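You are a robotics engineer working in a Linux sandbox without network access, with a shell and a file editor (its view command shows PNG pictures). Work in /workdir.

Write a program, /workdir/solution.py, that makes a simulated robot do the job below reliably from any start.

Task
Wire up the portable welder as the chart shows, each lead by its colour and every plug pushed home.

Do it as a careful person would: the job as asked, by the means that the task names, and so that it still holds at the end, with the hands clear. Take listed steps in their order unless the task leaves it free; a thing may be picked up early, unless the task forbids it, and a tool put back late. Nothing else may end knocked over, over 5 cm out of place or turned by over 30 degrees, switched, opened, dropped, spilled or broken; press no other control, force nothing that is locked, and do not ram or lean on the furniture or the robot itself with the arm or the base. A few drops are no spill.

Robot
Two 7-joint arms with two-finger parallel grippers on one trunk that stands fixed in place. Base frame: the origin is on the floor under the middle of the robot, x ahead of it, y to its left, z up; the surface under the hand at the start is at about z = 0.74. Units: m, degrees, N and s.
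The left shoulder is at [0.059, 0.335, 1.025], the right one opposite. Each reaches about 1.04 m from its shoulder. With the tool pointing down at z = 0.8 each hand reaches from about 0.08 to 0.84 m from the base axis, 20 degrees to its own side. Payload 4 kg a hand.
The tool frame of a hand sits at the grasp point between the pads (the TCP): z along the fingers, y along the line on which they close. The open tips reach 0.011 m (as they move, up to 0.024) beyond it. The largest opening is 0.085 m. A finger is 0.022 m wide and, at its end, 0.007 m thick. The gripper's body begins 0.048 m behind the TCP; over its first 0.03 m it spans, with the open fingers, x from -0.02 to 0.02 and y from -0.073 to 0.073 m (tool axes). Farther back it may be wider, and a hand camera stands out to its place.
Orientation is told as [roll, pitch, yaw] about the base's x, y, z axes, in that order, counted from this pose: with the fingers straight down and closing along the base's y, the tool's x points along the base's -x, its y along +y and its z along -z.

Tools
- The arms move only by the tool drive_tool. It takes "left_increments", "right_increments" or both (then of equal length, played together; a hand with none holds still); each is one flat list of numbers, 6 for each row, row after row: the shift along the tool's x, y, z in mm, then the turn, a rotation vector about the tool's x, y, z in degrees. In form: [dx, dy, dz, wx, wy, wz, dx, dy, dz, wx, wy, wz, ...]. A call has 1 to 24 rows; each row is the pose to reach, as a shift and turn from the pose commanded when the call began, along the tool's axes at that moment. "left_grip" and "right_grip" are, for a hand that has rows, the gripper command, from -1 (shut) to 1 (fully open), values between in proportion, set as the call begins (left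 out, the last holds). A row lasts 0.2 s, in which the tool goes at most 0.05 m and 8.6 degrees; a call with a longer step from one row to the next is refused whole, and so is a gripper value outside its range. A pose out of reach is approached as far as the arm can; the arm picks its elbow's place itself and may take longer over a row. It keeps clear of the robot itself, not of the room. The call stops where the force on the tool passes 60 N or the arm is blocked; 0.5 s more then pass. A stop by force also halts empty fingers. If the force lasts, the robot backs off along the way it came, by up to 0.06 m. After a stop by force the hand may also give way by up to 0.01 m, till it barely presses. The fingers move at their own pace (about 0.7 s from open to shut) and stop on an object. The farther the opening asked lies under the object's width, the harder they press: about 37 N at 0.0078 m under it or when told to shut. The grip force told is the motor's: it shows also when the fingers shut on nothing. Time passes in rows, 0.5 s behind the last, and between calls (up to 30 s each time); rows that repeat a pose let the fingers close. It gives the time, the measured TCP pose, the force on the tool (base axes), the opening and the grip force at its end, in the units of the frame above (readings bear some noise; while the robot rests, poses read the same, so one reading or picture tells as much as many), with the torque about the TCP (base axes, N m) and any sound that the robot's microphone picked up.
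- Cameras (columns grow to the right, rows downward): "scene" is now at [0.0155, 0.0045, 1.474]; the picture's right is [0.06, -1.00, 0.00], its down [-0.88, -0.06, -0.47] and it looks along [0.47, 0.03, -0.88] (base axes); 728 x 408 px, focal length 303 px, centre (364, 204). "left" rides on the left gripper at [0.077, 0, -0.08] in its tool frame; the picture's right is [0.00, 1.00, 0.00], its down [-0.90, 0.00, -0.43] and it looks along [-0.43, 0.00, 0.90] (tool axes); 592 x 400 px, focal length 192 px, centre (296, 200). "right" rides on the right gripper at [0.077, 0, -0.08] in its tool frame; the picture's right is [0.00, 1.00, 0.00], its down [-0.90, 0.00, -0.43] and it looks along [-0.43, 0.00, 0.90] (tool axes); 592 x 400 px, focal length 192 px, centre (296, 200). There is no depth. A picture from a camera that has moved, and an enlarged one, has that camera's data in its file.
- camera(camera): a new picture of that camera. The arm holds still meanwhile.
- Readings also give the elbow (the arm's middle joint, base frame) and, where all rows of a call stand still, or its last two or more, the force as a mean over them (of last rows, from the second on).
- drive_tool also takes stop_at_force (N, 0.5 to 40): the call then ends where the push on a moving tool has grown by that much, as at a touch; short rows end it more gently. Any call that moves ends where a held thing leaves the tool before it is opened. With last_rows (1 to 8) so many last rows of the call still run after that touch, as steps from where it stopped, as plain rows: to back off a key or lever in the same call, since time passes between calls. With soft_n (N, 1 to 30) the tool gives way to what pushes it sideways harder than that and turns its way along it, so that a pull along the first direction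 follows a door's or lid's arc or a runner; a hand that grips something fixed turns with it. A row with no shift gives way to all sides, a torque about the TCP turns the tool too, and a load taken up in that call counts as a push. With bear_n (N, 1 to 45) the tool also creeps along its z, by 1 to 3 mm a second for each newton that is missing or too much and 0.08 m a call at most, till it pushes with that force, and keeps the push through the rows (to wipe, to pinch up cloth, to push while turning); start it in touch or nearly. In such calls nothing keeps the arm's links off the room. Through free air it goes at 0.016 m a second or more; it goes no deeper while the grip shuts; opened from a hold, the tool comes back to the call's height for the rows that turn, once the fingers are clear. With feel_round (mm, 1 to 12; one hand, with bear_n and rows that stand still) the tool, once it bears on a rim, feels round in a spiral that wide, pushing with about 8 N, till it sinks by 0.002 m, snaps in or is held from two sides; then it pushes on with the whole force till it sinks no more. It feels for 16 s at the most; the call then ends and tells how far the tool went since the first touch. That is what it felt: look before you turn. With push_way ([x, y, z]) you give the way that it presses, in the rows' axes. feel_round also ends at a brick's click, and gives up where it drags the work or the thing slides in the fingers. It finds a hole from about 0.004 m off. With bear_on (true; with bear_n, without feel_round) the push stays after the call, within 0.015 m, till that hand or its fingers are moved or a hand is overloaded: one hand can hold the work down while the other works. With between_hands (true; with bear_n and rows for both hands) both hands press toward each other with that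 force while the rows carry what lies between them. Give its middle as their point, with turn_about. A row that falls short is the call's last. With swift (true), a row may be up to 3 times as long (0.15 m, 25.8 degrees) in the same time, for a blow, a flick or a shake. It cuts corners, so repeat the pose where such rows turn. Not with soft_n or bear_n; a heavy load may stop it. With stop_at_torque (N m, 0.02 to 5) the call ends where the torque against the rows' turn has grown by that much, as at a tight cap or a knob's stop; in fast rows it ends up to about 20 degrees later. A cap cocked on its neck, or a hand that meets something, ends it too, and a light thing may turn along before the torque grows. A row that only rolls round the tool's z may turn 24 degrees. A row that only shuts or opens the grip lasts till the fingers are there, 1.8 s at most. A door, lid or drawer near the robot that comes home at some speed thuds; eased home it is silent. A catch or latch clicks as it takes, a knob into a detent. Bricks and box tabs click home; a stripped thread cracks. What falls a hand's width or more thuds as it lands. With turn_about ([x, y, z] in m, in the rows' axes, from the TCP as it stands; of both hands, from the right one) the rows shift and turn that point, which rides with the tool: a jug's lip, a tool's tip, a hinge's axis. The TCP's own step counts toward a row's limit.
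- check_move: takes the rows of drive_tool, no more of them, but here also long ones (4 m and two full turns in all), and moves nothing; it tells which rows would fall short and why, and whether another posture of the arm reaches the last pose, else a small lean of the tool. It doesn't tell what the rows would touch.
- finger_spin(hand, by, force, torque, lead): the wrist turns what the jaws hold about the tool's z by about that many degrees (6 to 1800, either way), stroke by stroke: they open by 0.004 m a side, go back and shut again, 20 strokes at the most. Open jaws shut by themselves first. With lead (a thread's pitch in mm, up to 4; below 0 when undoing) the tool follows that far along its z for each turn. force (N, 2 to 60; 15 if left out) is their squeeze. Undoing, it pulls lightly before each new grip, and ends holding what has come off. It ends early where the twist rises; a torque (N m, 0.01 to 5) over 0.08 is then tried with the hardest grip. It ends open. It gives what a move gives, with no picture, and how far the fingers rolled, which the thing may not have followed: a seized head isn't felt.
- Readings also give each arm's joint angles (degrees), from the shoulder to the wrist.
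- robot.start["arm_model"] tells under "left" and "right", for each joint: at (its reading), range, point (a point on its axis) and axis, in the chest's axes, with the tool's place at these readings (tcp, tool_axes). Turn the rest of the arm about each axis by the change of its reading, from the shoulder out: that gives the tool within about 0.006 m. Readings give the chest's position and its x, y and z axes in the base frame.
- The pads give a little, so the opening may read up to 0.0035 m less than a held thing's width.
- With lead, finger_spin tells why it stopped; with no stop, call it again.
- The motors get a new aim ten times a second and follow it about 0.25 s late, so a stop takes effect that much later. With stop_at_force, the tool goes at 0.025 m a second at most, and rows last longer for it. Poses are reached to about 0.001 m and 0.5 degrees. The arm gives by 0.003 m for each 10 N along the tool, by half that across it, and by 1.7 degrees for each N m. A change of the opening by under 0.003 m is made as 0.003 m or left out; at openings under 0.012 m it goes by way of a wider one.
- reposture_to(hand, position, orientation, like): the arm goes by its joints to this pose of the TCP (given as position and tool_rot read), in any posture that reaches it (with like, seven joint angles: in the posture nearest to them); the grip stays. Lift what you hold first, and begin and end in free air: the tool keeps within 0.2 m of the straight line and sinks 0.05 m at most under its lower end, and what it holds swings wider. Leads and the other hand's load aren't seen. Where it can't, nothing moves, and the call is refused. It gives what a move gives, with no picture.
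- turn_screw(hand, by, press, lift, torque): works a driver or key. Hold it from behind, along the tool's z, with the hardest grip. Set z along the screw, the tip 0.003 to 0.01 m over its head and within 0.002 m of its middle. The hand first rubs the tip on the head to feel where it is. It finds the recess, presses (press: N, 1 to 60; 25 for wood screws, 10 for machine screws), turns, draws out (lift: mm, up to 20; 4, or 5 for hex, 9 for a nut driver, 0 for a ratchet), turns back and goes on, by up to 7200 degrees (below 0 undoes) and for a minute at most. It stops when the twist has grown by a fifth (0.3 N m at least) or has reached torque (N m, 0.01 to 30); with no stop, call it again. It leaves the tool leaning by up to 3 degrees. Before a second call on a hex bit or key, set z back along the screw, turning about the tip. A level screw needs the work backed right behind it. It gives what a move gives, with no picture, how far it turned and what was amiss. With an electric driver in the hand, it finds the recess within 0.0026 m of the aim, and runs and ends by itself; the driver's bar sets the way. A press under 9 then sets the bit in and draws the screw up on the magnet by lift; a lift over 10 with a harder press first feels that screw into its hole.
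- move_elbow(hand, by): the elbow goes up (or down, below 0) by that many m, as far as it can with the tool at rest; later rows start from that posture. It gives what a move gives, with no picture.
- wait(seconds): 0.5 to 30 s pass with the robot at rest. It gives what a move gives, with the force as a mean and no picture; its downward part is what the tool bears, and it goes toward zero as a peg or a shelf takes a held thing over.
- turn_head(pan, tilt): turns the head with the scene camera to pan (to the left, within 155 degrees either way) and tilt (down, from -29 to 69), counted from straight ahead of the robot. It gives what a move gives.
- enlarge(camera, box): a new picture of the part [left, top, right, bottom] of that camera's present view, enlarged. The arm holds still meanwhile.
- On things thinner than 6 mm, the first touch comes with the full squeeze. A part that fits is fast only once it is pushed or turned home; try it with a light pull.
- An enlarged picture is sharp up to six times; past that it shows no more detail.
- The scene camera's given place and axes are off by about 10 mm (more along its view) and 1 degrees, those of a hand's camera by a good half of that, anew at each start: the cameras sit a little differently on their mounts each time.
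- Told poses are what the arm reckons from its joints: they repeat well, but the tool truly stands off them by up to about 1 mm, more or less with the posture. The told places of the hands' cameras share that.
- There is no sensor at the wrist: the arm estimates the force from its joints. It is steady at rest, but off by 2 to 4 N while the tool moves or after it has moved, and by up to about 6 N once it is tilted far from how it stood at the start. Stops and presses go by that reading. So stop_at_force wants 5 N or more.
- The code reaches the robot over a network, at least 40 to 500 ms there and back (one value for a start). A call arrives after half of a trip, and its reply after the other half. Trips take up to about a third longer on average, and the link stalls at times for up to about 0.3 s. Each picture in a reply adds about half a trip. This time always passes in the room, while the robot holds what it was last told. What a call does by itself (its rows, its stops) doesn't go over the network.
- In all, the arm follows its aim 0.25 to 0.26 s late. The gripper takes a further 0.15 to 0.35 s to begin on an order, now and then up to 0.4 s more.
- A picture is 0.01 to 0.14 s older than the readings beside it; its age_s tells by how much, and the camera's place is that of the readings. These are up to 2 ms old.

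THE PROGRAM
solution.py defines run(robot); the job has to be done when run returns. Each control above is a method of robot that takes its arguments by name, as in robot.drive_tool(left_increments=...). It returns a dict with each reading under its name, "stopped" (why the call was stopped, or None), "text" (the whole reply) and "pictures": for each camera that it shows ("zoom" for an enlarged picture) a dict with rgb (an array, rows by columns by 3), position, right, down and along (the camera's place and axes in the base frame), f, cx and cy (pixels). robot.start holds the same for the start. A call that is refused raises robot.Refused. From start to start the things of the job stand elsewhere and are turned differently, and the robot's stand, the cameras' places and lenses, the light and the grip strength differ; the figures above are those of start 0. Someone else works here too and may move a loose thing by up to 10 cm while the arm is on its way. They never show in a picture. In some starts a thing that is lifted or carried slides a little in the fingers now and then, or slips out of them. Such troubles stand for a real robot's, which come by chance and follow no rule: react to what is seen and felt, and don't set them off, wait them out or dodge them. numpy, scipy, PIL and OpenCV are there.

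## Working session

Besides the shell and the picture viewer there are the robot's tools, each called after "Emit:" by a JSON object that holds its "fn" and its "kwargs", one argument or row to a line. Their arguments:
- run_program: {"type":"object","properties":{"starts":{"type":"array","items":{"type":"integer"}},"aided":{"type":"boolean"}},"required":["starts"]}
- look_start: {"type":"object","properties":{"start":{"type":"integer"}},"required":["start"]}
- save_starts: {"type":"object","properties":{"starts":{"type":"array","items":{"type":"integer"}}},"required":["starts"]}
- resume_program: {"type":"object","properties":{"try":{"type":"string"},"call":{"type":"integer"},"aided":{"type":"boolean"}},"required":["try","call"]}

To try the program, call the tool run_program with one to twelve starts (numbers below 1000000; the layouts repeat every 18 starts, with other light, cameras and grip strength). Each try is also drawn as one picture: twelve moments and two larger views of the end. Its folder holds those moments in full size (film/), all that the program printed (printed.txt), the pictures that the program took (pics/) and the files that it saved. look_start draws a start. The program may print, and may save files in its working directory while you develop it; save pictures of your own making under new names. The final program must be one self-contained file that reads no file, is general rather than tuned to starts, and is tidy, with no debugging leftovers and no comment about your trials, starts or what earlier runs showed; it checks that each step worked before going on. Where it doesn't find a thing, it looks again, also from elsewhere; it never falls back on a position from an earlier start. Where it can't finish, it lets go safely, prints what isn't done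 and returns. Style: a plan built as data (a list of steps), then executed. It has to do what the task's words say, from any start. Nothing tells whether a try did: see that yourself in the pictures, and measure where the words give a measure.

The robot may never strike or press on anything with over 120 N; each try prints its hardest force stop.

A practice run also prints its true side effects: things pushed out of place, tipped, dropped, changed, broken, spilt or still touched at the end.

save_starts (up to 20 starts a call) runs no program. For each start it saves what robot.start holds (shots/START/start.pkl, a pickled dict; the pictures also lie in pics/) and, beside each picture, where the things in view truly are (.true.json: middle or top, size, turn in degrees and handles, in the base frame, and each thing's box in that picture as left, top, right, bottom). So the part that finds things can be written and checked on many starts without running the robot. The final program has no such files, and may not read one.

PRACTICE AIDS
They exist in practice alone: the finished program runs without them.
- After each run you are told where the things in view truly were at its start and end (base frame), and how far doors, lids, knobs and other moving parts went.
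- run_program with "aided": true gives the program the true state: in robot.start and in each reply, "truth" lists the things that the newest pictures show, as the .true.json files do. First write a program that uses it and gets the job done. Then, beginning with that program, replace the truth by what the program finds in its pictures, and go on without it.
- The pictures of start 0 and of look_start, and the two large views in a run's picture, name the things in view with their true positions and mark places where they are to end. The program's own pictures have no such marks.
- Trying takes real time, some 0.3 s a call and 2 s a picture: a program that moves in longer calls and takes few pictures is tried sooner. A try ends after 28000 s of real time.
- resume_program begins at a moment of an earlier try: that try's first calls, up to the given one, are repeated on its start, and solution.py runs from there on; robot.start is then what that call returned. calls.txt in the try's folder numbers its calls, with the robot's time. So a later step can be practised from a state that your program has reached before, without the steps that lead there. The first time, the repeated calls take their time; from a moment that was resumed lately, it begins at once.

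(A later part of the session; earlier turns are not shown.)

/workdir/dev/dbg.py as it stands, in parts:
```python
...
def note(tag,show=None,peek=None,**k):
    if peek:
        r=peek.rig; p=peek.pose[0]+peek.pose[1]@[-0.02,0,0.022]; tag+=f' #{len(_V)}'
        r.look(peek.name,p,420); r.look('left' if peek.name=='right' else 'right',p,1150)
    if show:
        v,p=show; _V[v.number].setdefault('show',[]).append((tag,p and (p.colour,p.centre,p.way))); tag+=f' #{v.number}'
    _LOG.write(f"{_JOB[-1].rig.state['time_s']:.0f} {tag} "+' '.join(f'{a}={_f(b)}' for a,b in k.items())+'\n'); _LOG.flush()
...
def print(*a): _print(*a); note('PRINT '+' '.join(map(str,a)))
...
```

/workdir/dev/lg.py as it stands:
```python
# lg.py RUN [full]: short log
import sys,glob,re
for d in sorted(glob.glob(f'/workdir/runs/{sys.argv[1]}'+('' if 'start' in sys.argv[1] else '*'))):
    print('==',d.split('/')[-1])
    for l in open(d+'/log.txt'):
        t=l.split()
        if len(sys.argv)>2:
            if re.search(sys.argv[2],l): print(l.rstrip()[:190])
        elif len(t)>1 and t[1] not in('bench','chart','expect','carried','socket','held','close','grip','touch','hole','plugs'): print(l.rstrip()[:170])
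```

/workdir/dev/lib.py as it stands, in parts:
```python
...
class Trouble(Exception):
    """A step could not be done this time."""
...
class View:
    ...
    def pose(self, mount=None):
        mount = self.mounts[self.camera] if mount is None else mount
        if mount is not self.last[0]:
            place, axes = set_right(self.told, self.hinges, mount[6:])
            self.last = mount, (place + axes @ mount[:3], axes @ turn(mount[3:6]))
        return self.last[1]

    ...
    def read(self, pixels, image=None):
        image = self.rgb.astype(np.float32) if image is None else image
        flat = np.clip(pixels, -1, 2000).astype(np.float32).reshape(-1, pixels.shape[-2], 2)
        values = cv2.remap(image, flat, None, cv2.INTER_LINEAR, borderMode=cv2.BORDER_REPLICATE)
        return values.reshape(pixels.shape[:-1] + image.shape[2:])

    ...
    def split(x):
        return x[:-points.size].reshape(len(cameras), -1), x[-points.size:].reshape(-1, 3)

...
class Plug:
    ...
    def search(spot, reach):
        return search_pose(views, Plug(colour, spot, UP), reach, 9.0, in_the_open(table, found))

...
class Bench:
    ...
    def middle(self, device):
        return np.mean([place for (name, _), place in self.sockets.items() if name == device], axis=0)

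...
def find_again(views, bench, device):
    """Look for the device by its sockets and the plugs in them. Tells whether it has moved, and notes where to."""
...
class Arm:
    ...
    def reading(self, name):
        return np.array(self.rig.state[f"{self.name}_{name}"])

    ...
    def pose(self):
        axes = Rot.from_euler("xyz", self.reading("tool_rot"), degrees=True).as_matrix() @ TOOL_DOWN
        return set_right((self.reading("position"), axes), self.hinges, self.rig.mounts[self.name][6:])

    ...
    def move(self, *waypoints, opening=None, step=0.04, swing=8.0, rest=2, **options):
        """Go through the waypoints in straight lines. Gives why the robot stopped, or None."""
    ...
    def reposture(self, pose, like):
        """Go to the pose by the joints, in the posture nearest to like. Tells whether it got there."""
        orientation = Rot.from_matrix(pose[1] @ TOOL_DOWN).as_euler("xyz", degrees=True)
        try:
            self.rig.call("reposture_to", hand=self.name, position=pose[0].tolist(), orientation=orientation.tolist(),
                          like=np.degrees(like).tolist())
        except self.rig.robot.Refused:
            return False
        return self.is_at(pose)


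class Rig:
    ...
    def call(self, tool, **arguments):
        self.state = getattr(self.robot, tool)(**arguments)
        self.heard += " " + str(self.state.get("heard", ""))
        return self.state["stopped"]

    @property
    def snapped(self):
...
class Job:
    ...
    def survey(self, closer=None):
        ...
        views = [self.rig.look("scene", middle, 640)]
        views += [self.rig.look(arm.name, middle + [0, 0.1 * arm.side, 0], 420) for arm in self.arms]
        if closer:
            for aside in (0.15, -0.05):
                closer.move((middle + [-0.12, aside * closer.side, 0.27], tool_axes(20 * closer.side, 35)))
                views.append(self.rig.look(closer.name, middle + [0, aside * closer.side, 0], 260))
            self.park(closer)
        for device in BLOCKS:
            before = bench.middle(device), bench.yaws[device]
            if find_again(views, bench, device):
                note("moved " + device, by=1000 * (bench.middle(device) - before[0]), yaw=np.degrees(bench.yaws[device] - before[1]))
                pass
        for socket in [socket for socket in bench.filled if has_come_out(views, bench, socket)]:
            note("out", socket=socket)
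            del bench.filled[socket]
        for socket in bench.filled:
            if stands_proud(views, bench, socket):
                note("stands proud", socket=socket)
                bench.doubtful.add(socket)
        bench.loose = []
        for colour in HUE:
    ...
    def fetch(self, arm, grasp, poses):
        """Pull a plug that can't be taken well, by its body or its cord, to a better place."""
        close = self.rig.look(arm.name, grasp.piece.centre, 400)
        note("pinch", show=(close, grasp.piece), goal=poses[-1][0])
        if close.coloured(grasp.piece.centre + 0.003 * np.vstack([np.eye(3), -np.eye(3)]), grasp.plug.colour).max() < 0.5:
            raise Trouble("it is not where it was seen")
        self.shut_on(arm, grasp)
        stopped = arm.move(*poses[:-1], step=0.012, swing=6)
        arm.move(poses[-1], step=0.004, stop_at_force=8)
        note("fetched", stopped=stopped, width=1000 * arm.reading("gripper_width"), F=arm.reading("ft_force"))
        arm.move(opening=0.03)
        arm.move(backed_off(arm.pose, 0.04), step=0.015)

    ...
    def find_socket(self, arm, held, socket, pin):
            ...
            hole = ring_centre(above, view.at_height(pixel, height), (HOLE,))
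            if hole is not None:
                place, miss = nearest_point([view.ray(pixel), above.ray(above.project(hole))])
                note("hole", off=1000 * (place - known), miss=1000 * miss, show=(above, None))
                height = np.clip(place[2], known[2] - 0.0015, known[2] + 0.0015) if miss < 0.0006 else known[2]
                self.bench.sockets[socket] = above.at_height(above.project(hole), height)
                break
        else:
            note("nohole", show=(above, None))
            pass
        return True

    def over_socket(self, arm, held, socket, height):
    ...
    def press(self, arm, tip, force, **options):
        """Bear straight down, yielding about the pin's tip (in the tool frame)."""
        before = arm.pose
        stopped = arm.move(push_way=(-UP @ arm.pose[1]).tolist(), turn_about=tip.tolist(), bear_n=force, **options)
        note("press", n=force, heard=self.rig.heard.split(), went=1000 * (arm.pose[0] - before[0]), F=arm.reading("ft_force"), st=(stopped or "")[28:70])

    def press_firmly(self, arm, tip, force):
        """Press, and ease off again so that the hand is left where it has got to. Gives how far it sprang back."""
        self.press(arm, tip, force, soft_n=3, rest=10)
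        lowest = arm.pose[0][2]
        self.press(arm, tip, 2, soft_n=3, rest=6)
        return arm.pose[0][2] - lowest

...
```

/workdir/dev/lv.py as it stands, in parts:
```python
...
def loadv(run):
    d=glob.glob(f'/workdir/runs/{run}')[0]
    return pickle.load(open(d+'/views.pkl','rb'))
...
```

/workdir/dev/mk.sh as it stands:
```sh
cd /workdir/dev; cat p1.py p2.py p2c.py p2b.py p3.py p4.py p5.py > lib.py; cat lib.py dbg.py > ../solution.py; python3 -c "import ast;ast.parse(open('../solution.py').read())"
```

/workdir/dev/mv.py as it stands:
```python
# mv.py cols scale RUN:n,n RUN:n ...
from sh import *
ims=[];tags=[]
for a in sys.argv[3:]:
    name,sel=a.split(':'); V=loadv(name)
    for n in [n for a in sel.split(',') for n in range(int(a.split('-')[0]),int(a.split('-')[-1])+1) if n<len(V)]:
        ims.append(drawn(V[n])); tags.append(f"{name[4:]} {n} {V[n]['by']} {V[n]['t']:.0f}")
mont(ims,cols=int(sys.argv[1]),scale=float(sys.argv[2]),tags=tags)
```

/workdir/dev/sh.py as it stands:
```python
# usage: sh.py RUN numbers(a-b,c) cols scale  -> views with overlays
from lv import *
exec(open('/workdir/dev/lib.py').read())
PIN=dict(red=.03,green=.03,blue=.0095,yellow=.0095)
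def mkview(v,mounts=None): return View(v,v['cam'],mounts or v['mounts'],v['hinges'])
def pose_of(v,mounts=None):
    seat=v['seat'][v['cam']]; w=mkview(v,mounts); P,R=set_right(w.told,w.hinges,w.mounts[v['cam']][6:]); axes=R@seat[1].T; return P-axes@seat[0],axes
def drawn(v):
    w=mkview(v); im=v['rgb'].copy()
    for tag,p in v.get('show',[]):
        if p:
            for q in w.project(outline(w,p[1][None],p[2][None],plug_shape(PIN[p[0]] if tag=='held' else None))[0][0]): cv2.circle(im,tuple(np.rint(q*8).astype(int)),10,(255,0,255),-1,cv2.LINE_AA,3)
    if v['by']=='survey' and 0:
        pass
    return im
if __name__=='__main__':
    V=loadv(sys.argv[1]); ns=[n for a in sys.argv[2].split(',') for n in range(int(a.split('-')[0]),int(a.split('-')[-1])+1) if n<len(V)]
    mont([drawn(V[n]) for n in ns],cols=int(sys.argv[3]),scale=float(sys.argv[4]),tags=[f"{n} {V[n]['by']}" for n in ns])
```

Emit:
{"fn": "run_program", "kwargs": {
  "starts": [20,25,27,29,35,22]
}}

```text
start 20: the program ran to its end; ended at 675 s after 372 calls; force stops 0; side effects: none; picture: runs/041_start20/film.png
truly, at the start (base frame, m): yellow lead middle [0.251, 0.217, 0.743]; yellow plug middle [0.258, 0.093, 0.747], turned -157.0 degrees; yellow plug middle [0.297, 0.101, 0.747], turned -155.0 degrees; blue lead middle [0.37, -0.162, 0.743]; blue plug middle [0.348, -0.041, 0.747], turned -172.0 degrees; blue plug middle [0.388, -0.038, 0.747], turned -164.0 degrees; red lead middle [0.355, 0.211, 0.743]; red plug middle [0.335, 0.078, 0.747], turned -170.0 degrees; red plug middle [0.375, 0.078, 0.747], turned -13.0 degrees; green lead middle [0.277, -0.223, 0.743]; green plug middle [0.257, -0.09, 0.747], turned -14.0 degrees; green plug middle [0.297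, -0.09, 0.747], turned -9.0 degrees; stylus stand middle [0.457, -0.148, 0.797], turned -94.0 degrees; earth block middle [0.498, -0.242, 0.76], turned -88.0 degrees; lens stand middle [0.508, 0.186, 0.795], turned -87.0 degrees; battery pack middle [0.456, 0.289, 0.765], turned -85.0 degrees
truly, at the end (base frame, m): yellow lead middle [0.493, 0.17, 0.857]; yellow plug middle [0.426, 0.286, 0.804], turned -32.0 degrees; yellow plug middle [0.452, 0.041, 0.826], turned -22.0 degrees; blue lead middle [0.446, 0.069, 0.852]; blue plug middle [0.452, 0.083, 0.826], turned -30.0 degrees; blue plug middle [0.477, 0.184, 0.782], turned 47.0 degrees; red lead middle [0.414, -0.036, 0.839]; red plug middle [0.424, -0.145, 0.784], turned -46.0 degrees; red plug middle [0.452, -0.043, 0.817], turned 33.0 degrees; green lead middle [0.5, -0.116, 0.818]; green plug middle [0.467, -0.241, 0.784], turned -166.0 degrees; green plug middle [0.452, -0.001, 0.816], turned -141.0 degrees; purple cloth middle [0.409, 0.519, 0.753], its own corners [[0.283, 0.609, 0.746], [0.282, 0.423, 0.748], [0.553, 0.45, 0.746], [0.546, 0.606, 0.746]], 64% lying open; pink mailer left inner wall middle [0.36, -0.498, 0.741], turned to 0.0 degrees (shut 90.0, open 0.0); pink mailer left wall top middle [0.36, -0.53, 0.741], turned to 0.0 degrees (shut 90.0, open 0.0); wooden tray middle [0.41, 0.515, 0.749], turned -90.0 degrees
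truly, parts that move: pink mailer left inner wall turns from 90 (shut) to 0 (open) degrees: 0 at the start, 0 to 0 on the way, 0 at the end; pink mailer left wall top turns from 90 (shut) to 0 (open) degrees: 0 at the start, 0 to 0 on the way, 0 at the end; pink mailer left outer wall turns from 90 (shut) to 0 (open) degrees: -0 at the start, -0 to -0 on the way, -0 at the end; pink mailer left front ear turns from 90 (shut) to 0 (open) degrees: -0 at the start, -0 to -0 on the way, -0 at the end
Done: all plugs are home.

start 25: the program ran to its end; ended at 584 s after 327 calls; force stops 0; side effects: none; picture: runs/041_start25/film.png
truly, at the start (base frame, m): yellow lead middle [0.337, 0.304, 0.743]; yellow plug middle [0.282, 0.192, 0.747], turned -25.0 degrees; yellow plug middle [0.32, 0.181, 0.747], turned 169.0 degrees; blue lead middle [0.347, -0.136, 0.743]; blue plug middle [0.344, -0.011, 0.747], turned -176.0 degrees; blue plug middle [0.383, -0.019, 0.747], turned -159.0 degrees; red lead middle [0.338, 0.203, 0.745]; red plug middle [0.342, 0.072, 0.747], turned -160.0 degrees; red plug middle [0.382, 0.078, 0.747], turned 6.0 degrees; green lead middle [0.318, -0.21, 0.744]; green plug middle [0.248, -0.096, 0.747], turned -153.0 degrees; green plug middle [0.274, -0.084, 0.747], turned -164.0 degrees; stylus stand middle [0.471, -0.132, 0.797], turned -98.0 degrees; earth block middle [0.53, -0.243, 0.76], turned -97.0 degrees; portable welder middle [0.477, 0.021, 0.776], turned -92.0 degrees; battery pack middle [0.524, 0.281, 0.765], turned -95.0 degrees
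truly, at the end (base frame, m): yellow lead middle [0.52, 0.162, 0.899]; yellow plug middle [0.494, 0.284, 0.804], turned -38.0 degrees; yellow plug middle [0.455, 0.043, 0.826], turned -27.0 degrees; blue lead middle [0.516, 0.131, 0.853]; blue plug middle [0.457, 0.085, 0.826], turned 168.0 degrees; blue plug middle [0.426, 0.173, 0.782], turned -134.0 degrees; red lead middle [0.439, -0.018, 0.849]; red plug middle [0.442, -0.127, 0.784], turned -27.0 degrees; red plug middle [0.453, -0.041, 0.816], turned 44.0 degrees; green lead middle [0.51, -0.114, 0.824]; green plug middle [0.499, -0.239, 0.784], turned -156.0 degrees; green plug middle [0.454, 0.001, 0.816], turned -131.0 degrees; purple cloth middle [0.409, 0.519, 0.753], its own corners [[0.283, 0.609, 0.746], [0.282, 0.423, 0.748], [0.553, 0.45, 0.746], [0.546, 0.606, 0.746]], 64% lying open; pink mailer left inner wall middle [0.36, -0.498, 0.741], turned to 0.0 degrees (shut 90.0, open 0.0); pink mailer left wall top middle [0.36, -0.53, 0.741], turned to 0.0 degrees (shut 90.0, open 0.0); wooden tray middle [0.41, 0.515, 0.749], turned -90.0 degrees
truly, parts that move: pink mailer left inner wall turns from 90 (shut) to 0 (open) degrees: 0 at the start, 0 to 0 on the way, 0 at the end; pink mailer left wall top turns from 90 (shut) to 0 (open) degrees: 0 at the start, 0 to 0 on the way, 0 at the end; pink mailer left outer wall turns from 90 (shut) to 0 (open) degrees: -0 at the start, -0 to -0 on the way, -0 at the end
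Done: all plugs are home.

start 27: the program ran to its end; ended at 559 s after 326 calls; force stops 0; side effects: none; picture: runs/041_start27/film.png
truly, at the start (base frame, m): yellow lead middle [0.238, 0.296, 0.743]; yellow plug middle [0.272, 0.177, 0.747], turned 21.0 degrees; yellow plug middle [0.308, 0.194, 0.747], turned 20.0 degrees; blue lead middle [0.348, -0.19, 0.744]; blue plug middle [0.345, -0.062, 0.747], turned 175.0 degrees; blue plug middle [0.388, -0.075, 0.747], turned 172.0 degrees; red lead middle [0.367, 0.252, 0.743]; red plug middle [0.344, 0.12, 0.747], turned -171.0 degrees; red plug middle [0.384, 0.119, 0.747], turned -14.0 degrees; green lead middle [0.386, -0.105, 0.743]; green plug middle [0.358, 0.023, 0.747], turned -172.0 degrees; green plug middle [0.397, 0.033, 0.747], turned -171.0 degrees; lens stand middle [0.494, 0.184, 0.795], turned -85.0 degrees; stylus stand middle [0.472, -0.13, 0.797], turned -81.0 degrees; portable welder middle [0.499, 0.027, 0.776], turned -87.0 degrees; battery pack middle [0.545, 0.286, 0.765], turned -90.0 degrees
truly, at the end (base frame, m): yellow lead middle [0.53, 0.151, 0.824]; yellow plug middle [0.514, 0.285, 0.804], turned -69.0 degrees; yellow plug middle [0.476, 0.047, 0.826], turned -27.0 degrees; blue lead middle [0.462, 0.062, 0.835]; blue plug middle [0.463, 0.181, 0.782], turned -133.0 degrees; blue plug middle [0.474, 0.089, 0.826], turned 153.0 degrees; red lead middle [0.456, -0.021, 0.829]; red plug middle [0.442, -0.135, 0.784], turned -33.0 degrees; red plug middle [0.48, -0.036, 0.816], turned 25.0 degrees; green lead middle [0.518, -0.129, 0.868]; green plug middle [0.451, -0.241, 0.784], turned -125.0 degrees; green plug middle [0.478, 0.006, 0.816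], turned -165.0 degrees; purple cloth middle [0.409, 0.519, 0.753], its own corners [[0.283, 0.609, 0.746], [0.282, 0.423, 0.748], [0.553, 0.45, 0.746], [0.546, 0.606, 0.746]], 64% lying open; pink mailer left inner wall middle [0.36, -0.498, 0.741], turned to 0.0 degrees (shut 90.0, open 0.0); pink mailer left wall top middle [0.36, -0.53, 0.741], turned to 0.0 degrees (shut 90.0, open 0.0); wooden tray middle [0.41, 0.515, 0.749], turned -90.0 degrees
truly, parts that move: pink mailer left inner wall turns from 90 (shut) to 0 (open) degrees: 0 at the start, 0 to 0 on the way, 0 at the end; pink mailer left wall top turns from 90 (shut) to 0 (open) degrees: 0 at the start, 0 to 0 on the way, 0 at the end; pink mailer left outer wall turns from 90 (shut) to 0 (open) degrees: -0 at the start, -0 to -0 on the way, -0 at the end
Done: all plugs are home.

start 29: the program ran to its end; ended at 638 s after 326 calls; force stops 0; side effects: none; picture: runs/041_start29/film.png
truly, at the start (base frame, m): yellow lead middle [0.249, 0.169, 0.743]; yellow plug middle [0.243, 0.045, 0.747], turned -164.0 degrees; yellow plug middle [0.281, 0.049, 0.747], turned -60.0 degrees; blue lead middle [0.407, -0.223, 0.743]; blue plug middle [0.344, -0.116, 0.747], turned -107.0 degrees; blue plug middle [0.381, -0.102, 0.747], turned -142.0 degrees; red lead middle [0.33, 0.225, 0.743]; red plug middle [0.341, 0.096, 0.747], turned -148.0 degrees; red plug middle [0.383, 0.096, 0.747], turned -41.0 degrees; green lead middle [0.309, -0.135, 0.743]; green plug middle [0.348, -0.022, 0.747], turned -13.0 degrees; green plug middle [0.388, -0.026, 0.747], turned -101.0 degrees; stylus stand middle [0.475, -0.144, 0.797], turned -88.0 degrees; earth block middle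 [0.534, -0.252, 0.76], turned -106.0 degrees; battery pack middle [0.468, 0.281, 0.765], turned -78.0 degrees; lens stand middle [0.478, 0.173, 0.795], turned -93.0 degrees
truly, at the end (base frame, m): yellow lead middle [0.497, 0.149, 0.829]; yellow plug middle [0.439, 0.274, 0.804], turned -26.0 degrees; yellow plug middle [0.467, 0.037, 0.826], turned -34.0 degrees; blue lead middle [0.439, 0.061, 0.826]; blue plug middle [0.447, 0.173, 0.783], turned -138.0 degrees; blue plug middle [0.465, 0.079, 0.826], turned 160.0 degrees; red lead middle [0.448, -0.031, 0.824]; red plug middle [0.445, -0.145, 0.784], turned -31.0 degrees; red plug middle [0.472, -0.047, 0.816], turned 26.0 degrees; green lead middle [0.495, -0.151, 0.822]; green plug middle [0.505, -0.244, 0.784], turned -151.0 degrees; green plug middle [0.47, -0.005, 0.816], turned -152.0 degrees; purple cloth middle [0.409, 0.519, 0.753], its own corners [[0.283, 0.609, 0.746], [0.282, 0.423, 0.748], [0.553, 0.45, 0.746], [0.546, 0.606, 0.746]], 64% lying open; pink mailer left inner wall middle [0.36, -0.498, 0.741], turned to 0.0 degrees (shut 90.0, open 0.0); wooden tray middle [0.41, 0.515, 0.749], turned -90.0 degrees; pink mailer left wall top middle [0.36, -0.53, 0.741], turned to 0.0 degrees (shut 90.0, open 0.0)
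truly, parts that move: pink mailer left inner wall turns from 90 (shut) to 0 (open) degrees: 0 at the start, 0 to 0 on the way, 0 at the end; pink mailer left wall top turns from 90 (shut) to 0 (open) degrees: 0 at the start, 0 to 0 on the way, 0 at the end; pink mailer left outer wall turns from 90 (shut) to 0 (open) degrees: -0 at the start, -0 to -0 on the way, -0 at the end
Done: all plugs are home.

start 35: the program ran to its end; ended at 621 s after 304 calls; force stops 0; side effects: none; picture: runs/041_start35/film.png
truly, at the start (base frame, m): yellow lead middle [0.294, 0.28, 0.743]; yellow plug middle [0.256, 0.169, 0.747], turned 162.0 degrees; yellow plug middle [0.292, 0.153, 0.747], turned 167.0 degrees; blue lead middle [0.363, -0.103, 0.743]; blue plug middle [0.343, 0.019, 0.747], turned -173.0 degrees; blue plug middle [0.383, 0.019, 0.747], turned -135.0 degrees; red lead middle [0.341, 0.369, 0.743]; red plug middle [0.335, 0.235, 0.747], turned -165.0 degrees; red plug middle [0.374, 0.239, 0.747], turned -7.0 degrees; green lead middle [0.295, -0.14, 0.743]; green plug middle [0.267, -0.009, 0.747], turned -10.0 degrees; green plug middle [0.307, -0.006, 0.747], turned -6.0 degrees; battery pack middle [0.46, 0.382, 0.765], turned -75.0 degrees; stylus stand middle [0.479, -0.042, 0.797], turned -86.0 degrees; lens stand middle [0.471, 0.274, 0.795], turned -89.0 degrees; purple cloth middle [0.409, 0.619, 0.753], its own corners [[0.283, 0.709, 0.746], [0.282, 0.523, 0.748], [0.553, 0.55, 0.746], [0.546, 0.706, 0.746]], 64% lying open
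truly, at the end (base frame, m): yellow lead middle [0.481, 0.282, 0.833]; yellow plug middle [0.432, 0.374, 0.805], turned 9.0 degrees; yellow plug middle [0.463, 0.137, 0.826], turned 4.0 degrees; blue lead middle [0.458, 0.155, 0.846]; blue plug middle [0.44, 0.273, 0.782], turned -139.0 degrees; blue plug middle [0.459, 0.179, 0.826], turned -172.0 degrees; red lead middle [0.417, 0.025, 0.904]; red plug middle [0.45, -0.044, 0.784], turned 18.0 degrees; red plug middle [0.471, 0.053, 0.816], turned 44.0 degrees; green lead middle [0.49, -0.041, 0.826]; green plug middle [0.467, 0.095, 0.816], turned -66.0 degrees; green plug middle [0.485, -0.145, 0.784], turned 168.0 degrees; pink mailer left outer wall middle [0.36, -0.462, 0.741], turned to -0.0 degrees (shut 90.0, open 0.0); pink mailer left wall top middle [0.36, -0.43, 0.741], turned to 0.0 degrees (shut 90.0, open 0.0); pink mailer middle [0.36, -0.58, 0.741], turned -90.0 degrees; pink mailer left back ear middle [0.442, -0.471, 0.741], turned to 0.0 degrees (shut 90.0, open 0.0)
truly, parts that move: pink mailer left inner wall turns from 90 (shut) to 0 (open) degrees: 0 at the start, 0 to 0 on the way, 0 at the end; pink mailer left wall top turns from 90 (shut) to 0 (open) degrees: 0 at the start, 0 to 0 on the way, 0 at the end; pink mailer left outer wall turns from 90 (shut) to 0 (open) degrees: -0 at the start, -0 to -0 on the way, -0 at the end; pink mailer left back ear turns from 90 (shut) to 0 (open) degrees: 0 at the start, 0 to 0 on the way, 0 at the end; pink mailer left front ear turns from 90 (shut) to 0 (open) degrees: -0 at the start, -0 to -0 on the way, -0 at the end
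Done: all plugs are home.

start 22: the program ran to its end; ended at 610 s after 337 calls; force stops 0; side effects: none; picture: runs/041_start22/film.png
truly, at the start (base frame, m): yellow lead middle [0.299, 0.17, 0.743]; yellow plug middle [0.24, 0.06, 0.747], turned 174.0 degrees; yellow plug middle [0.278, 0.047, 0.747], turned -177.0 degrees; blue lead middle [0.329, -0.148, 0.743]; blue plug middle [0.344, -0.024, 0.747], turned 174.0 degrees; blue plug middle [0.382, -0.036, 0.747], turned -30.0 degrees; red lead middle [0.347, 0.259, 0.744]; red plug middle [0.322, 0.127, 0.747], turned 176.0 degrees; red plug middle [0.361, 0.125, 0.747], turned 178.0 degrees; green lead middle [0.302, -0.214, 0.744]; green plug middle [0.245, -0.092, 0.747], turned -161.0 degrees; green plug middle [0.293, -0.079, 0.747], turned 178.0 degrees; stylus stand middle [0.533, -0.144, 0.797], turned -98.0 degrees; earth block middle [0.538, -0.242, 0.76], turned -88.0 degrees; lens stand middle [0.481, 0.18, 0.795], turned -90.0 degrees; round tin middle [0.505, -0.395, 0.748], turned -90.0 degrees
truly, at the end (base frame, m): yellow lead middle [0.505, 0.165, 0.833]; yellow plug middle [0.495, 0.272, 0.804], turned -47.0 degrees; yellow plug middle [0.479, 0.044, 0.827], turned -19.0 degrees; blue lead middle [0.458, 0.071, 0.822]; blue plug middle [0.45, 0.18, 0.782], turned -141.0 degrees; blue plug middle [0.487, 0.085, 0.826], turned 171.0 degrees; red lead middle [0.551, -0.075, 0.871]; red plug middle [0.504, -0.14, 0.784], turned -39.0 degrees; red plug middle [0.466, -0.039, 0.816], turned -28.0 degrees; green lead middle [0.548, -0.114, 0.841]; green plug middle [0.473, 0.002, 0.816], turned -148.0 degrees; green plug middle [0.506, -0.241, 0.784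], turned 20.0 degrees; purple cloth middle [0.409, 0.519, 0.753], its own corners [[0.283, 0.609, 0.746], [0.282, 0.423, 0.748], [0.553, 0.45, 0.746], [0.546, 0.606, 0.746]], 64% lying open; pink mailer left inner wall middle [0.36, -0.498, 0.741], turned to 0.0 degrees (shut 90.0, open 0.0); wooden tray middle [0.41, 0.515, 0.749], turned -90.0 degrees; pink mailer left wall top middle [0.36, -0.53, 0.741], turned to 0.0 degrees (shut 90.0, open 0.0)
truly, parts that move: pink mailer left inner wall turns from 90 (shut) to 0 (open) degrees: 0 at the start, 0 to 0 on the way, 0 at the end; pink mailer left wall top turns from 90 (shut) to 0 (open) degrees: 0 at the start, 0 to 0 on the way, 0 at the end; pink mailer left outer wall turns from 90 (shut) to 0 (open) degrees: -0 at the start, -0 to -0 on the way, -0 at the end; pink mailer left front ear turns from 90 (shut) to 0 (open) degrees: -0 at the start, -0 to -0 on the way, -0 at the end
Done: all plugs are home.
```

```bash
cd /workdir/dev; python3 lg.py 041 'PRINT|order|moved [a-z]+ by|proud s|cord #|out |socket=None|nohole|press n=26 heard=\[\]|swept|fetched' | sed 's/00 / /g' | cut -c1-150; python3 lg.py 041 'seated' | awk '{print $4}' | tr '\n' ' '
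```

```text
== 041_start20
74 order order=['yellow', 'green', 'blue', 'red']
322 moved earth by=[-2.4 3.1 0.000] yaw=-1.0
330 route arm=left socket=None style=[70 16.0 0.030 0.000] s=0.030 at=[0.389 -0.068 0.749] gcost=4.7 cost=5.6 tried=1
344 fetched stopped=None width=0.0 F=[1.5 -1.3 0.900]
366 route arm=left socket=None style=[70 0.0 0.030 0.000] s=0.066 at=[0.3 -0.125 0.749] gcost=2.8 cost=3.1 tried=1
382 fetched stopped=None width=3.2 F=[0.4 -3.2 0.800]
627 moved stylus by=[-6.2 2.3 0.000] yaw=-1.000
635 cord #101 best=0.0 scores=[0.6 0.5 0.4 0.3 0.3 0.3 0.3 0.3 0.3 0.3 0.2 0.1 0.2 0.3 0.3 0.2 0.2 0.3 0.3 0.3 0.3 0.3 0.3 0.500]
653 swept #102 short=[-0.178 -0.377 -0.133] F=[0.3 0.2 -0.600]
675 moved stylus by=[5.1 -2.3 0.000] yaw=1.000
675 PRINT Done: all plugs are home.
== 041_start22
75 order order=['green', 'red', 'yellow', 'blue']
204 moved earth by=[-2.0 2.5 0.000] yaw=-1.0
562 cord #93 best=165 scores=[0.3 0.3 0.2 0.3 0.3 0.2 0.1 0.3 0.0 0.0 0.3 0.3 0.2 0.2 0.1 0.1 0.1 0.2 0.2 0.2 0.1 0.2 0.2 0.300]
582 swept #94 short=[0.495 0.048 0.618] F=[6.5 -1.2 0.400]
610 PRINT Done: all plugs are home.
== 041_start25
72 order order=['green', 'blue', 'red', 'yellow']
199 moved earth by=[-1.1 2.2 0.000] yaw=-1.0
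209 route arm=right socket=None style=[60 0.0 0.038 40] s=0.0 at=[0.383 -0.017 0.747] gcost=2.8 cost=3.9 tried=1
224 fetched stopped=None width=13.9 F=[-2.5 -0.8 0.200]
526 moved welder by=[-2.0 0.729 0.000] yaw=-1.6
584 moved welder by=[1.3 -1.2 0.000] yaw=1.5
584 PRINT Done: all plugs are home.
== 041_start27
73 order order=['yellow', 'red', 'blue', 'green']
460 moved welder by=[-1.3 2.2 0.000]
465 moved welder by=[2.0 -2.0 0.000]
504 moved welder by=[-0.988 0.327 0.000] yaw=1.000
559 PRINT Done: all plugs are home.
== 041_start29
80 order order=['green', 'yellow', 'red', 'blue']
481 route arm=left socket=None style=[60 0.0 0.024 25.0] s=0.042 at=[0.384 -0.156 0.746] gcost=5.1 cost=5.8 tried=1
497 fetched stopped=None width=2.9 F=[2.2 -0.1 1.4]
637 PRINT Done: all plugs are home.
== 041_start35
73 order order=['green', 'yellow', 'blue', 'red']
490 moved welder by=[-1.2 0.894 0.000] yaw=2.1
557 moved welder by=[-0.606 -0.297 0.000] yaw=-3.4
619 moved welder by=[1.1 0.126 0.000] yaw=1.5
619 PRINT Done: all plugs are home.
 sprang=0.597 sprang=0.697 sprang=0.501 sprang=0.901 sprang=0.597 sprang=0.698 sprang=1.3 sprang=4.5 sprang=0.102  sprang=1.6 sprang=0.895 sprang=0.203 sprang=0.795 sprang=1.0 sprang=0.398 sprang=0.600 sprang=0.893 sprang=-0.199  sprang=0.502 sprang=1.3 sprang=0.504 sprang=0.399 sprang=0.805 sprang=0.902 sprang=0.703 sprang=0.300  sprang=0.504 sprang=0.299 sprang=0.297 sprang=0.893 sprang=0.602 sprang=0.699 sprang=0.597 sprang=0.794  sprang=0.508 sprang=1.0 sprang=0.408 sprang=0.690 sprang=0.810 sprang=0.305 sprang=0.723 sprang=0.713  sprang=0.671 sprang=0.488 sprang=0.804 sprang=-0.100 sprang=0.307 sprang=0.507 sprang=0.289 sprang=0.384 
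```

View /workdir/runs/041_start22/film.png

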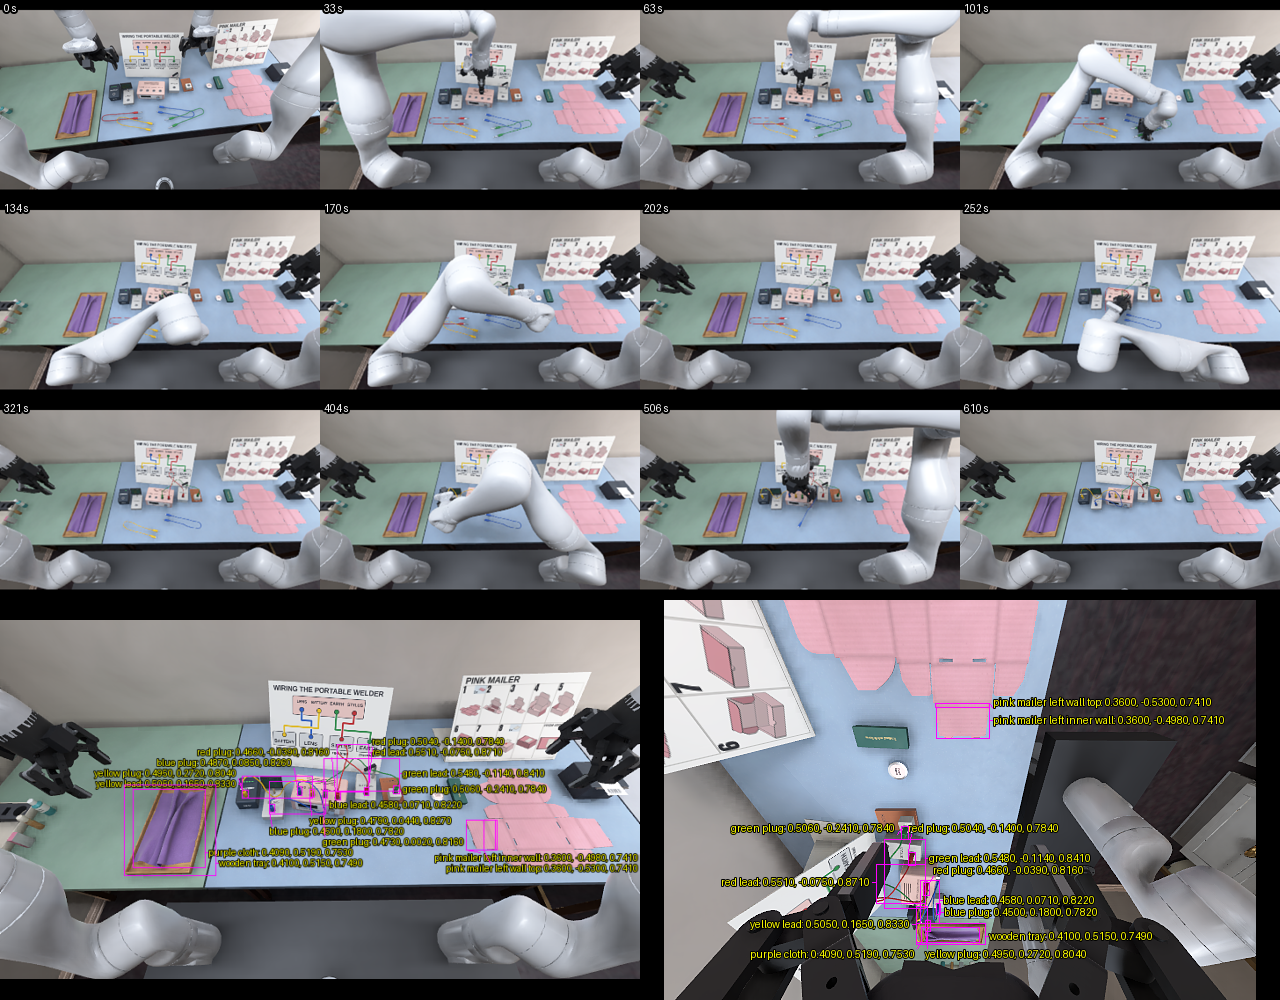

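```bash
cd /workdir/dev; sed -n '/^56[0-9] route/,$p;' ../runs/041_start20/log.txt | sed 's/00 / /g' | cut -c1-170 | head -40; awk '$1>598 && $1<622' ../runs/041_start20/calls.log | cut -c1-200; python3 - <<'E'
from off import *
V=loadv('041_start20'); print([(i,v['by'],round(v['t'])) for i,v in enumerate(V) if v['t']>590])
E
```

```text
598.7 line_up drive l n5 cmd=[0.2 0.4 -14.7] got=[0.7 0.3 -14.7] F=[0.1, 2.2, 5.2] T=[0.17, 0.66, -0.36] w=14.0 p=[0.410 -0.150 0.836] q=[96 70 19.4 85 69 68 -150]  
603.7 press drive l n2 cmd=[0.0 0.0 0.0] got=[-0.0 1.7 -34] F=[0.7, 2.5, 7.0] T=[0.15, 0.7, -0.33] w=14.0 p=[0.410 -0.148 0.801] q=[96 76 19.8 83 68 69 -153] snap stopped in row 2 (left hand): it sank
605.1 press_shoulder drive l n2 cmd=[0.0 0.0 0.0] got=[0.0 0.0 0.0] F=[0.6, 1.9, 6.0] T=[0.11, 0.72, -0.33] w=24.4 p=[0.410 -0.148 0.801] q=[96 76 19.8 83 68 69 -153]  
606.8 press_shoulder drive l n5 cmd=[-0.8 -0.7 26.9] got=[-0.1 -0.8 27.0] F=[-0.1, 0.6, 5.3] T=[0.26, 0.53, -0.25] w=24.4 p=[0.410 -0.149 0.828] q=[96 72 20.2 85 69 69 -152]  
608.2 press_shoulder drive l n2 cmd=[0.0 0.0 0.0] got=[0.1 0.3 -0.1] F=[0.2, 1.3, 5.2] T=[0.31, 0.49, -0.23] w=6.4 p=[0.410 -0.148 0.828] q=[96 72 20.2 85 69 69 -152]  
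610.8 press drive l n10 cmd=[0.0 0.0 0.0] got=[0.8 0.3 -3.8] F=[-0.1, 3.1, 34.2] T=[0.29, 0.52, -0.13] w=7.2 p=[0.411 -0.148 0.824] q=[97 74 20.7 84 68 69 -154]  
612.6 press drive l n6 cmd=[0.0 0.0 0.0] got=[-0.5 1.5 4.5] F=[1.3, 0.2, 3.7] T=[0.17, 0.91, -0.2] w=7.2 p=[0.411 -0.147 0.829] q=[96 70 19.6 86 69 66 -152]  
614.1 press_shoulder drive l n2 cmd=[0.0 0.0 0.0] got=[0.0 -0.3 2.6] F=[0.4, -0.1, 6.4] T=[0.19, 0.9, -0.06] w=24.0 p=[0.411 -0.147 0.832] q=[96 70 19.7 86 69 66 -152]  
615.7 push_in drive l n5 cmd=[-39 -6.2 8.4] got=[-39 -6.3 8.0] F=[1.4, 1.0, 5.0] T=[0.21, 0.79, -0.18] w=24.0 p=[0.372 -0.153 0.840] q=[96 68 12.7 86 70 74 -153]  
619.2 withdraw drive l n13 cmd=[-19.3 -3.1 231] got=[-19.8 -3.6 231] F=[-0.8, 0.0, 3.2] T=[0.07, -0.03, -0.12] w=24.0 p=[0.352 -0.157 1.1] q=[76 32 -5.6 71 43 80 -1]  
[(90, 'look_in_hand', 594), (91, 'find_socket', 594), (92, 'find_socket', 596), (93, 'look_in_hand', 596), (94, 'survey', 627), (95, 'survey', 627), (96, 'survey', 627), (97, 'look_for_cord', 627), (98, 'look_for_cord', 627), (99, 'look_for_cord', 627), (100, 'look_for_cord', 633), (101, 'look_for_cord', 635), (102, 'note', 653), (103, 'note', 653), (104, 'survey', 675), (105, 'survey', 675), (106, 'survey', 675)]
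```

```bash
cd /workdir/dev; awk '$1>575' ../runs/041_start20/log.txt | sed 's/00 / /g' | cut -c1-170 | head -40; python3 mv.py 4 0.66 041_start20:93,94,97,98,99,101,102,104
```

```text
576 route arm=left socket=('stylus', 0) style=[78 0.0 0.030 0.000] s=0.0 at=[0.282 0.009 0.750] gcost=0.0 cost=2.5 tried=1
578 close #88 moved=[0.314 0.081 -0.321] way=[-0.926 -0.345 -0.153] shares=[1.0 0.959 0.959 0.959] ahead=1.0 reverse=0.467
582 touch short=[0.486 0.321 -0.246] F=[1.0 0.1 1.3] stopped=False
584 grip style=(78, 0, 0.03, 0) width=14.0 force=28.2
586 held #89 at=[-3.7 -0.913 17.0] by=[2.1 -0.913 -0.062] slant=79 wy=0.003 support=0.662
594 carried q=[95 46 19.1 1 50 49 -129] F=[-1.4 0.2 3.6]
594 held #90 at=[-4.1 -0.857 17.5] by=[-0.369 0.056 0.504] slant=79 wy=0.005 support=0.565
594 socket #91 off=[-0.284 -0.011 0.000]
596 hole #92 off=[0.130 -0.210 -0.986] miss=0.022
596 held #93 at=[-4.4 -0.860 17.8] by=[-0.312 -0.002 0.354] slant=80 wy=0.002 support=0.592
604 press n=26 heard=['snap'] went=[-0.005 1.7 -34] F=[0.7 2.5 7.0] st=: it sank and bears again, or is held from
608 boot proud=5.0 width=6.4
611 press n=34 heard=['snap'] went=[0.798 0.3 -3.8] F=[-0.1 3.1 34] st=
613 press n=2 heard=['snap'] went=[-0.494 1.5 4.5] F=[1.3 0.2 3.7] st=
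613 seated top=4.8 sprang=4.5 width=7.2
627 moved stylus by=[-6.2 2.3 0.000] yaw=-1.000
635 cord #101 best=0.0 scores=[0.6 0.5 0.4 0.3 0.3 0.3 0.3 0.3 0.3 0.3 0.2 0.1 0.2 0.3 0.3 0.2 0.2 0.3 0.3 0.3 0.3 0.3 0.3 0.500]
644 route arm=left socket=('stylus', 0) style=[] s=0.0 at=[0.420 -0.144 0.795] gcost=-5.5 cost=-5.1 tried=1
651 down short=[0.729 -0.195 -0.441] F=[2.4 -0.7 -0.600]
653 swept #102 short=[-0.178 -0.377 -0.133] F=[0.3 0.2 -0.600]
659 boot proud=5.0 width=6.4
662 press n=34 heard=[] went=[0.708 -1.0 -5.7] F=[-2.7 3.6 32] st=
664 press n=2 heard=[] went=[-0.704 0.998 0.102] F=[1.0 -2.5 3.1] st=
664 seated top=-0.533 sprang=0.102 width=7.6
675 moved stylus by=[5.1 -2.3 0.000] yaw=1.000
675 PRINT Done: all plugs are home. 
```

View /workdir/v/a.png

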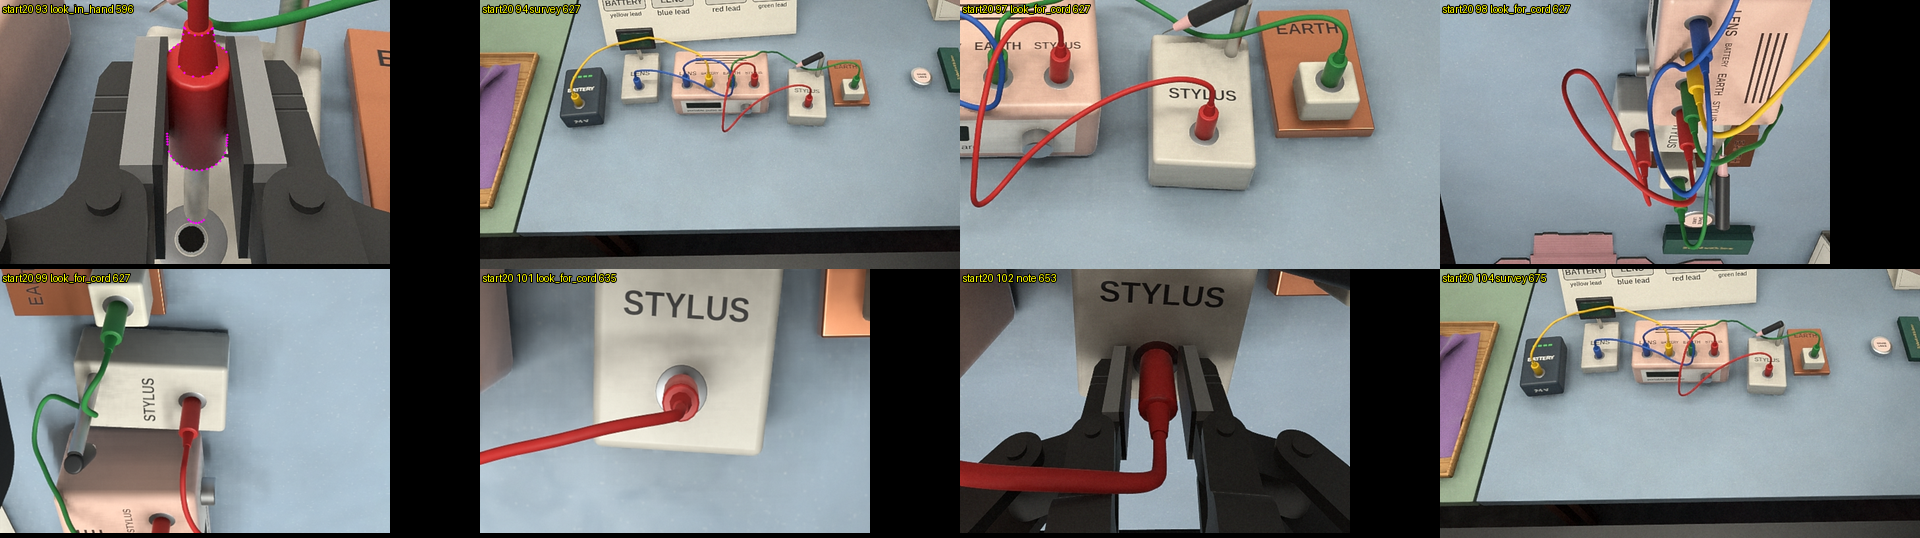

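```bash
cd /workdir/runs; for d in 0*/; do [ -f $d/log.txt ] && grep -H -E "PRINT|moved [a-z]+ by" $d/log.txt | grep -v "Done: all" | python3 -c "
import sys,re
for l in sys.stdin:
    m=re.search(r'moved \w+ by=\[(\S+) (\S+)',l)
    if m and (float(m[1])**2+float(m[2])**2)**.5<8: continue
    print(l.rstrip().replace('/log.txt','')[:150])
"; done | grep -E "^0(2[0-9]|3|4)" | grep -v -E "031_start11|no way found" | head -70; cd ../dev; python3 - <<'E'
import glob,re
import numpy as np
for f in sorted(glob.glob('/workdir/runs/0[234]*/log.txt')):
    for l in open(f):
        m=re.search(r'held #\d+ at=\[(.*?)\] by=\[(.*?)\] slant=(\S+)',l)
        if m and np.linalg.norm([float(x) for x in m[2].split()])>5: print(f.split('/')[3],l.rstrip()[:130])
E
```

```text
022_start2/:249 PRINT blue lead: no loose plug is to be seen
022_start2/:301 PRINT the blue lead is not connected after 6 attempts
022_start2/:447 PRINT red lead: it is not where it was seen
022_start2/:494 moved welder by=[-5.5 -69 0.000] yaw=10.2
022_start2/:534 moved stylus by=[-3.2 -35 0.000] yaw=13.0
022_start2/:534 PRINT the red lead is not connected after 6 attempts
022_start2/:849 moved lens by=[-27.1 -5.0 0.000] yaw=5.0
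023_start10/:544 PRINT yellow lead: the plug is not where it was seen
023_start12/:178 moved welder by=[-27.9 7.3 0.000] yaw=-22.8
023_start12/:264 PRINT yellow lead: the right hand did not get where it was sent: it fell short
023_start12/:542 moved lens by=[-1.1 -8.5 0.000] yaw=5.0
023_start12/:614 PRINT green lead: no loose plug is to be seen
023_start12/:629 PRINT green lead: no loose plug is to be seen
023_start12/:646 PRINT green lead: no loose plug is to be seen
023_start12/:660 PRINT green lead: no loose plug is to be seen
023_start12/:677 PRINT green lead: no loose plug is to be seen
023_start12/:692 PRINT green lead: no loose plug is to be seen
023_start12/:709 PRINT the green lead is not connected after 8 attempts
023_start12/:709 PRINT green lead: no loose plug is to be seen
023_start12/:724 PRINT green lead: no loose plug is to be seen
023_start12/:741 PRINT green lead: no loose plug is to be seen
023_start12/:756 PRINT green lead: no loose plug is to be seen
023_start12/:774 PRINT green lead: no loose plug is to be seen
023_start12/:788 PRINT green lead: no loose plug is to be seen
023_start12/:805 PRINT green lead: no loose plug is to be seen
023_start12/:820 PRINT green lead: no loose plug is to be seen
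023_start12/:838 PRINT the green lead is not connected after 8 attempts
023_start12/:838 PRINT Not done: the green plug is not in the welder's socket; the green plug is not in the earth's socket; the blue plug is not home 
023_start15/:512 PRINT the red lead is not connected after 8 attempts
023_start15/:1338 PRINT the red lead is not connected after 8 attempts
023_start15/:1338 PRINT Not done: the red plug is not in the stylus's socket
023_start16/:203 moved lens by=[-24.9 4.9 0.000] yaw=-5.0
023_start9/:145 moved stylus by=[-4.1 -106 0.000] yaw=9.0
023_start9/:265 moved welder by=[-12.0 4.4 0.000] yaw=-5.3
023_start9/:531 PRINT Not done: the green plug is not home in the welder's socket
027_start2/:148 PRINT blue lead: the plug is not where it was seen
027_start2/:169 PRINT blue lead: the plug is not where it was seen
027_start2/:190 PRINT blue lead: the plug is not where it was seen
027_start2/:215 PRINT blue lead: the plug is not where it was seen
027_start2/:237 PRINT blue lead: the plug is not where it was seen
027_start2/:263 PRINT blue lead: the fingers met something on their way down
027_start2/:286 PRINT blue lead: the plug is not where it was seen
027_start2/:293 PRINT the blue lead is not connected after 8 attempts
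027_start2/:677 PRINT blue lead: the fingers met something on their way down
027_start2/:700 PRINT blue lead: the fingers met something on their way down
027_start2/:724 PRINT blue lead: the fingers met something on their way down
027_start2/:748 PRINT blue lead: the fingers met something on their way down
027_start2/:774 PRINT blue lead: the fingers met something on their way down
027_start2/:799 PRINT blue lead: the fingers met something on their way down
027_start2/:823 PRINT blue lead: the fingers met something on their way down
027_start2/:847 PRINT blue lead: the fingers met something on their way down
027_start2/:853 PRINT the blue lead is not connected after 8 attempts
027_start2/:853 PRINT Not done: the blue plug is not in the welder's socket; the blue plug is not in the lens's socket
028_start14/:583 PRINT yellow lead: the right hand did not get where it was sent: it fell short
028_start2/:668 PRINT Not done: the green plug is not home in the welder's socket
028_start6/:589 moved battery by=[4.9 8.3 0.000] yaw=-3.0
028_start7/:212 moved welder by=[45 136 0.000] yaw=-8.1
028_start7/:212 moved battery by=[6.7 89 0.000] yaw=-3.0
028_start7/:212 moved lens by=[-15.8 92 0.000] yaw=45
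028_start7/:244 moved welder by=[12.7 83 0.000]
028_start7/:264 PRINT yellow lead: the arm can't bring the plug to its socket
028_start7/:567 PRINT the yellow lead is not connected after 8 attempts
028_start7/:583 PRINT green lead: the fingers have no room round the plug
028_start7/:709 moved earth by=[-2.8 87 0.000] yaw=-45
028_start7/:1092 PRINT the blue lead is not connected after 8 attempts
028_start7/:1449 PRINT the yellow lead is not connected after 8 attempts
028_start7/:1757 PRINT the blue lead is not connected after 8 attempts
028_start7/:1757 PRINT Not done: the yellow plug is not in the welder's socket; the blue plug is not in the welder's socket
029_start2/:614 moved stylus by=[-4.2 30 0.000] yaw=-21.0
029_start2/:614 PRINT set()
023_start16 164 held #30 at=[-5.1 -0.550 20.4] by=[3.5 0.003 -3.6] slant=78 wy=0.001 support=0.678
```

```bash
cd /workdir/dev; python3 - <<'E'
def sub(f,a,b):
    s=open(f).read(); assert s.count(a)==1,(f,a,s.count(a)); open(f,'w').write(s.replace(a,b))
sub('p5.py','''        self.press(arm, tip, force, soft_n=3, rest=10)
        lowest = arm.pose[0][2]
        self.press(arm, tip, 2, soft_n=3, rest=6)
''','''        light = 2 + float(np.clip(arm.reading("ft_force")[2], 0, 6))
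        self.press(arm, tip, force, soft_n=3, rest=10)
        lowest = arm.pose[0][2]
        self.press(arm, tip, light, soft_n=3, rest=6)
''')
sub('p5.py','''            before = bench.middle(device), bench.yaws[device]
            if find_again(views, bench, device):
                note("moved " + device, by=1000 * (bench.middle(device) - before[0]), yaw=np.degrees(bench.yaws[device] - before[1]))
                pass
''','''            before = bench.middle(device), bench.yaws[device]  #dev
            find_again(views, bench, device)
            if np.any(before[0] != bench.middle(device)): note("moved " + device, by=1000 * (bench.middle(device) - before[0]), yaw=np.degrees(bench.yaws[device] - before[1]))  #dev
''')
sub('p5.py','''        stopped = arm.move(*poses[:-1], step=0.012, swing=6)
''','''        arm.move(*poses[:-1], step=0.012, swing=6)
''')
sub('p5.py','note("fetched", stopped=stopped, ','note("fetched", ')
sub('p5.py','''        else:
            note("nohole", show=(above, None))
            pass
''','''        else:  #dev
            note("nohole", show=(above, None))
''')
sub('p5.py','''        before = arm.pose
        stopped = arm.move(push_way''','''        before = arm.pose  #dev
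        arm.move(push_way''')
sub('p5.py',', st=(stopped or "")[28:70])',', st=(self.rig.state["stopped"] or "")[28:70])')
sub('p3.py','''        self.state = getattr(self.robot, tool)(**arguments)
''','''        try:
            self.state = getattr(self.robot, tool)(**arguments)
        except self.robot.Refused as refusal:
            raise Trouble(f"{tool} was refused: {refusal}") from refusal
''')
sub('p3.py','''                          like=np.degrees(like).tolist())
        except self.rig.robot.Refused:''','''                          like=np.degrees(like).tolist())
        except Trouble:''')
E
cat > fin.py <<'E'
# final build: lib.py without the development lines
import re,ast
src=open('/workdir/dev/lib.py').read().split('\n')
out=[l for l in src if not re.match(r'\s*note\(',l) and not l.endswith('#dev')]
s='\n'.join(out); ast.parse(s); assert 'note(' not in s
open('/workdir/dev/final.py','w').write(s)
print(len(out),'lines; over 120:',sum(len(l)>120 for l in out),'over 130:',sum(len(l)>130 for l in out),'over 140:',sum(len(l)>140 for l in out))
E
sh mk.sh; python3 fin.py
```

```text
1741 lines; over 120: 46 over 130: 12 over 140: 2
```

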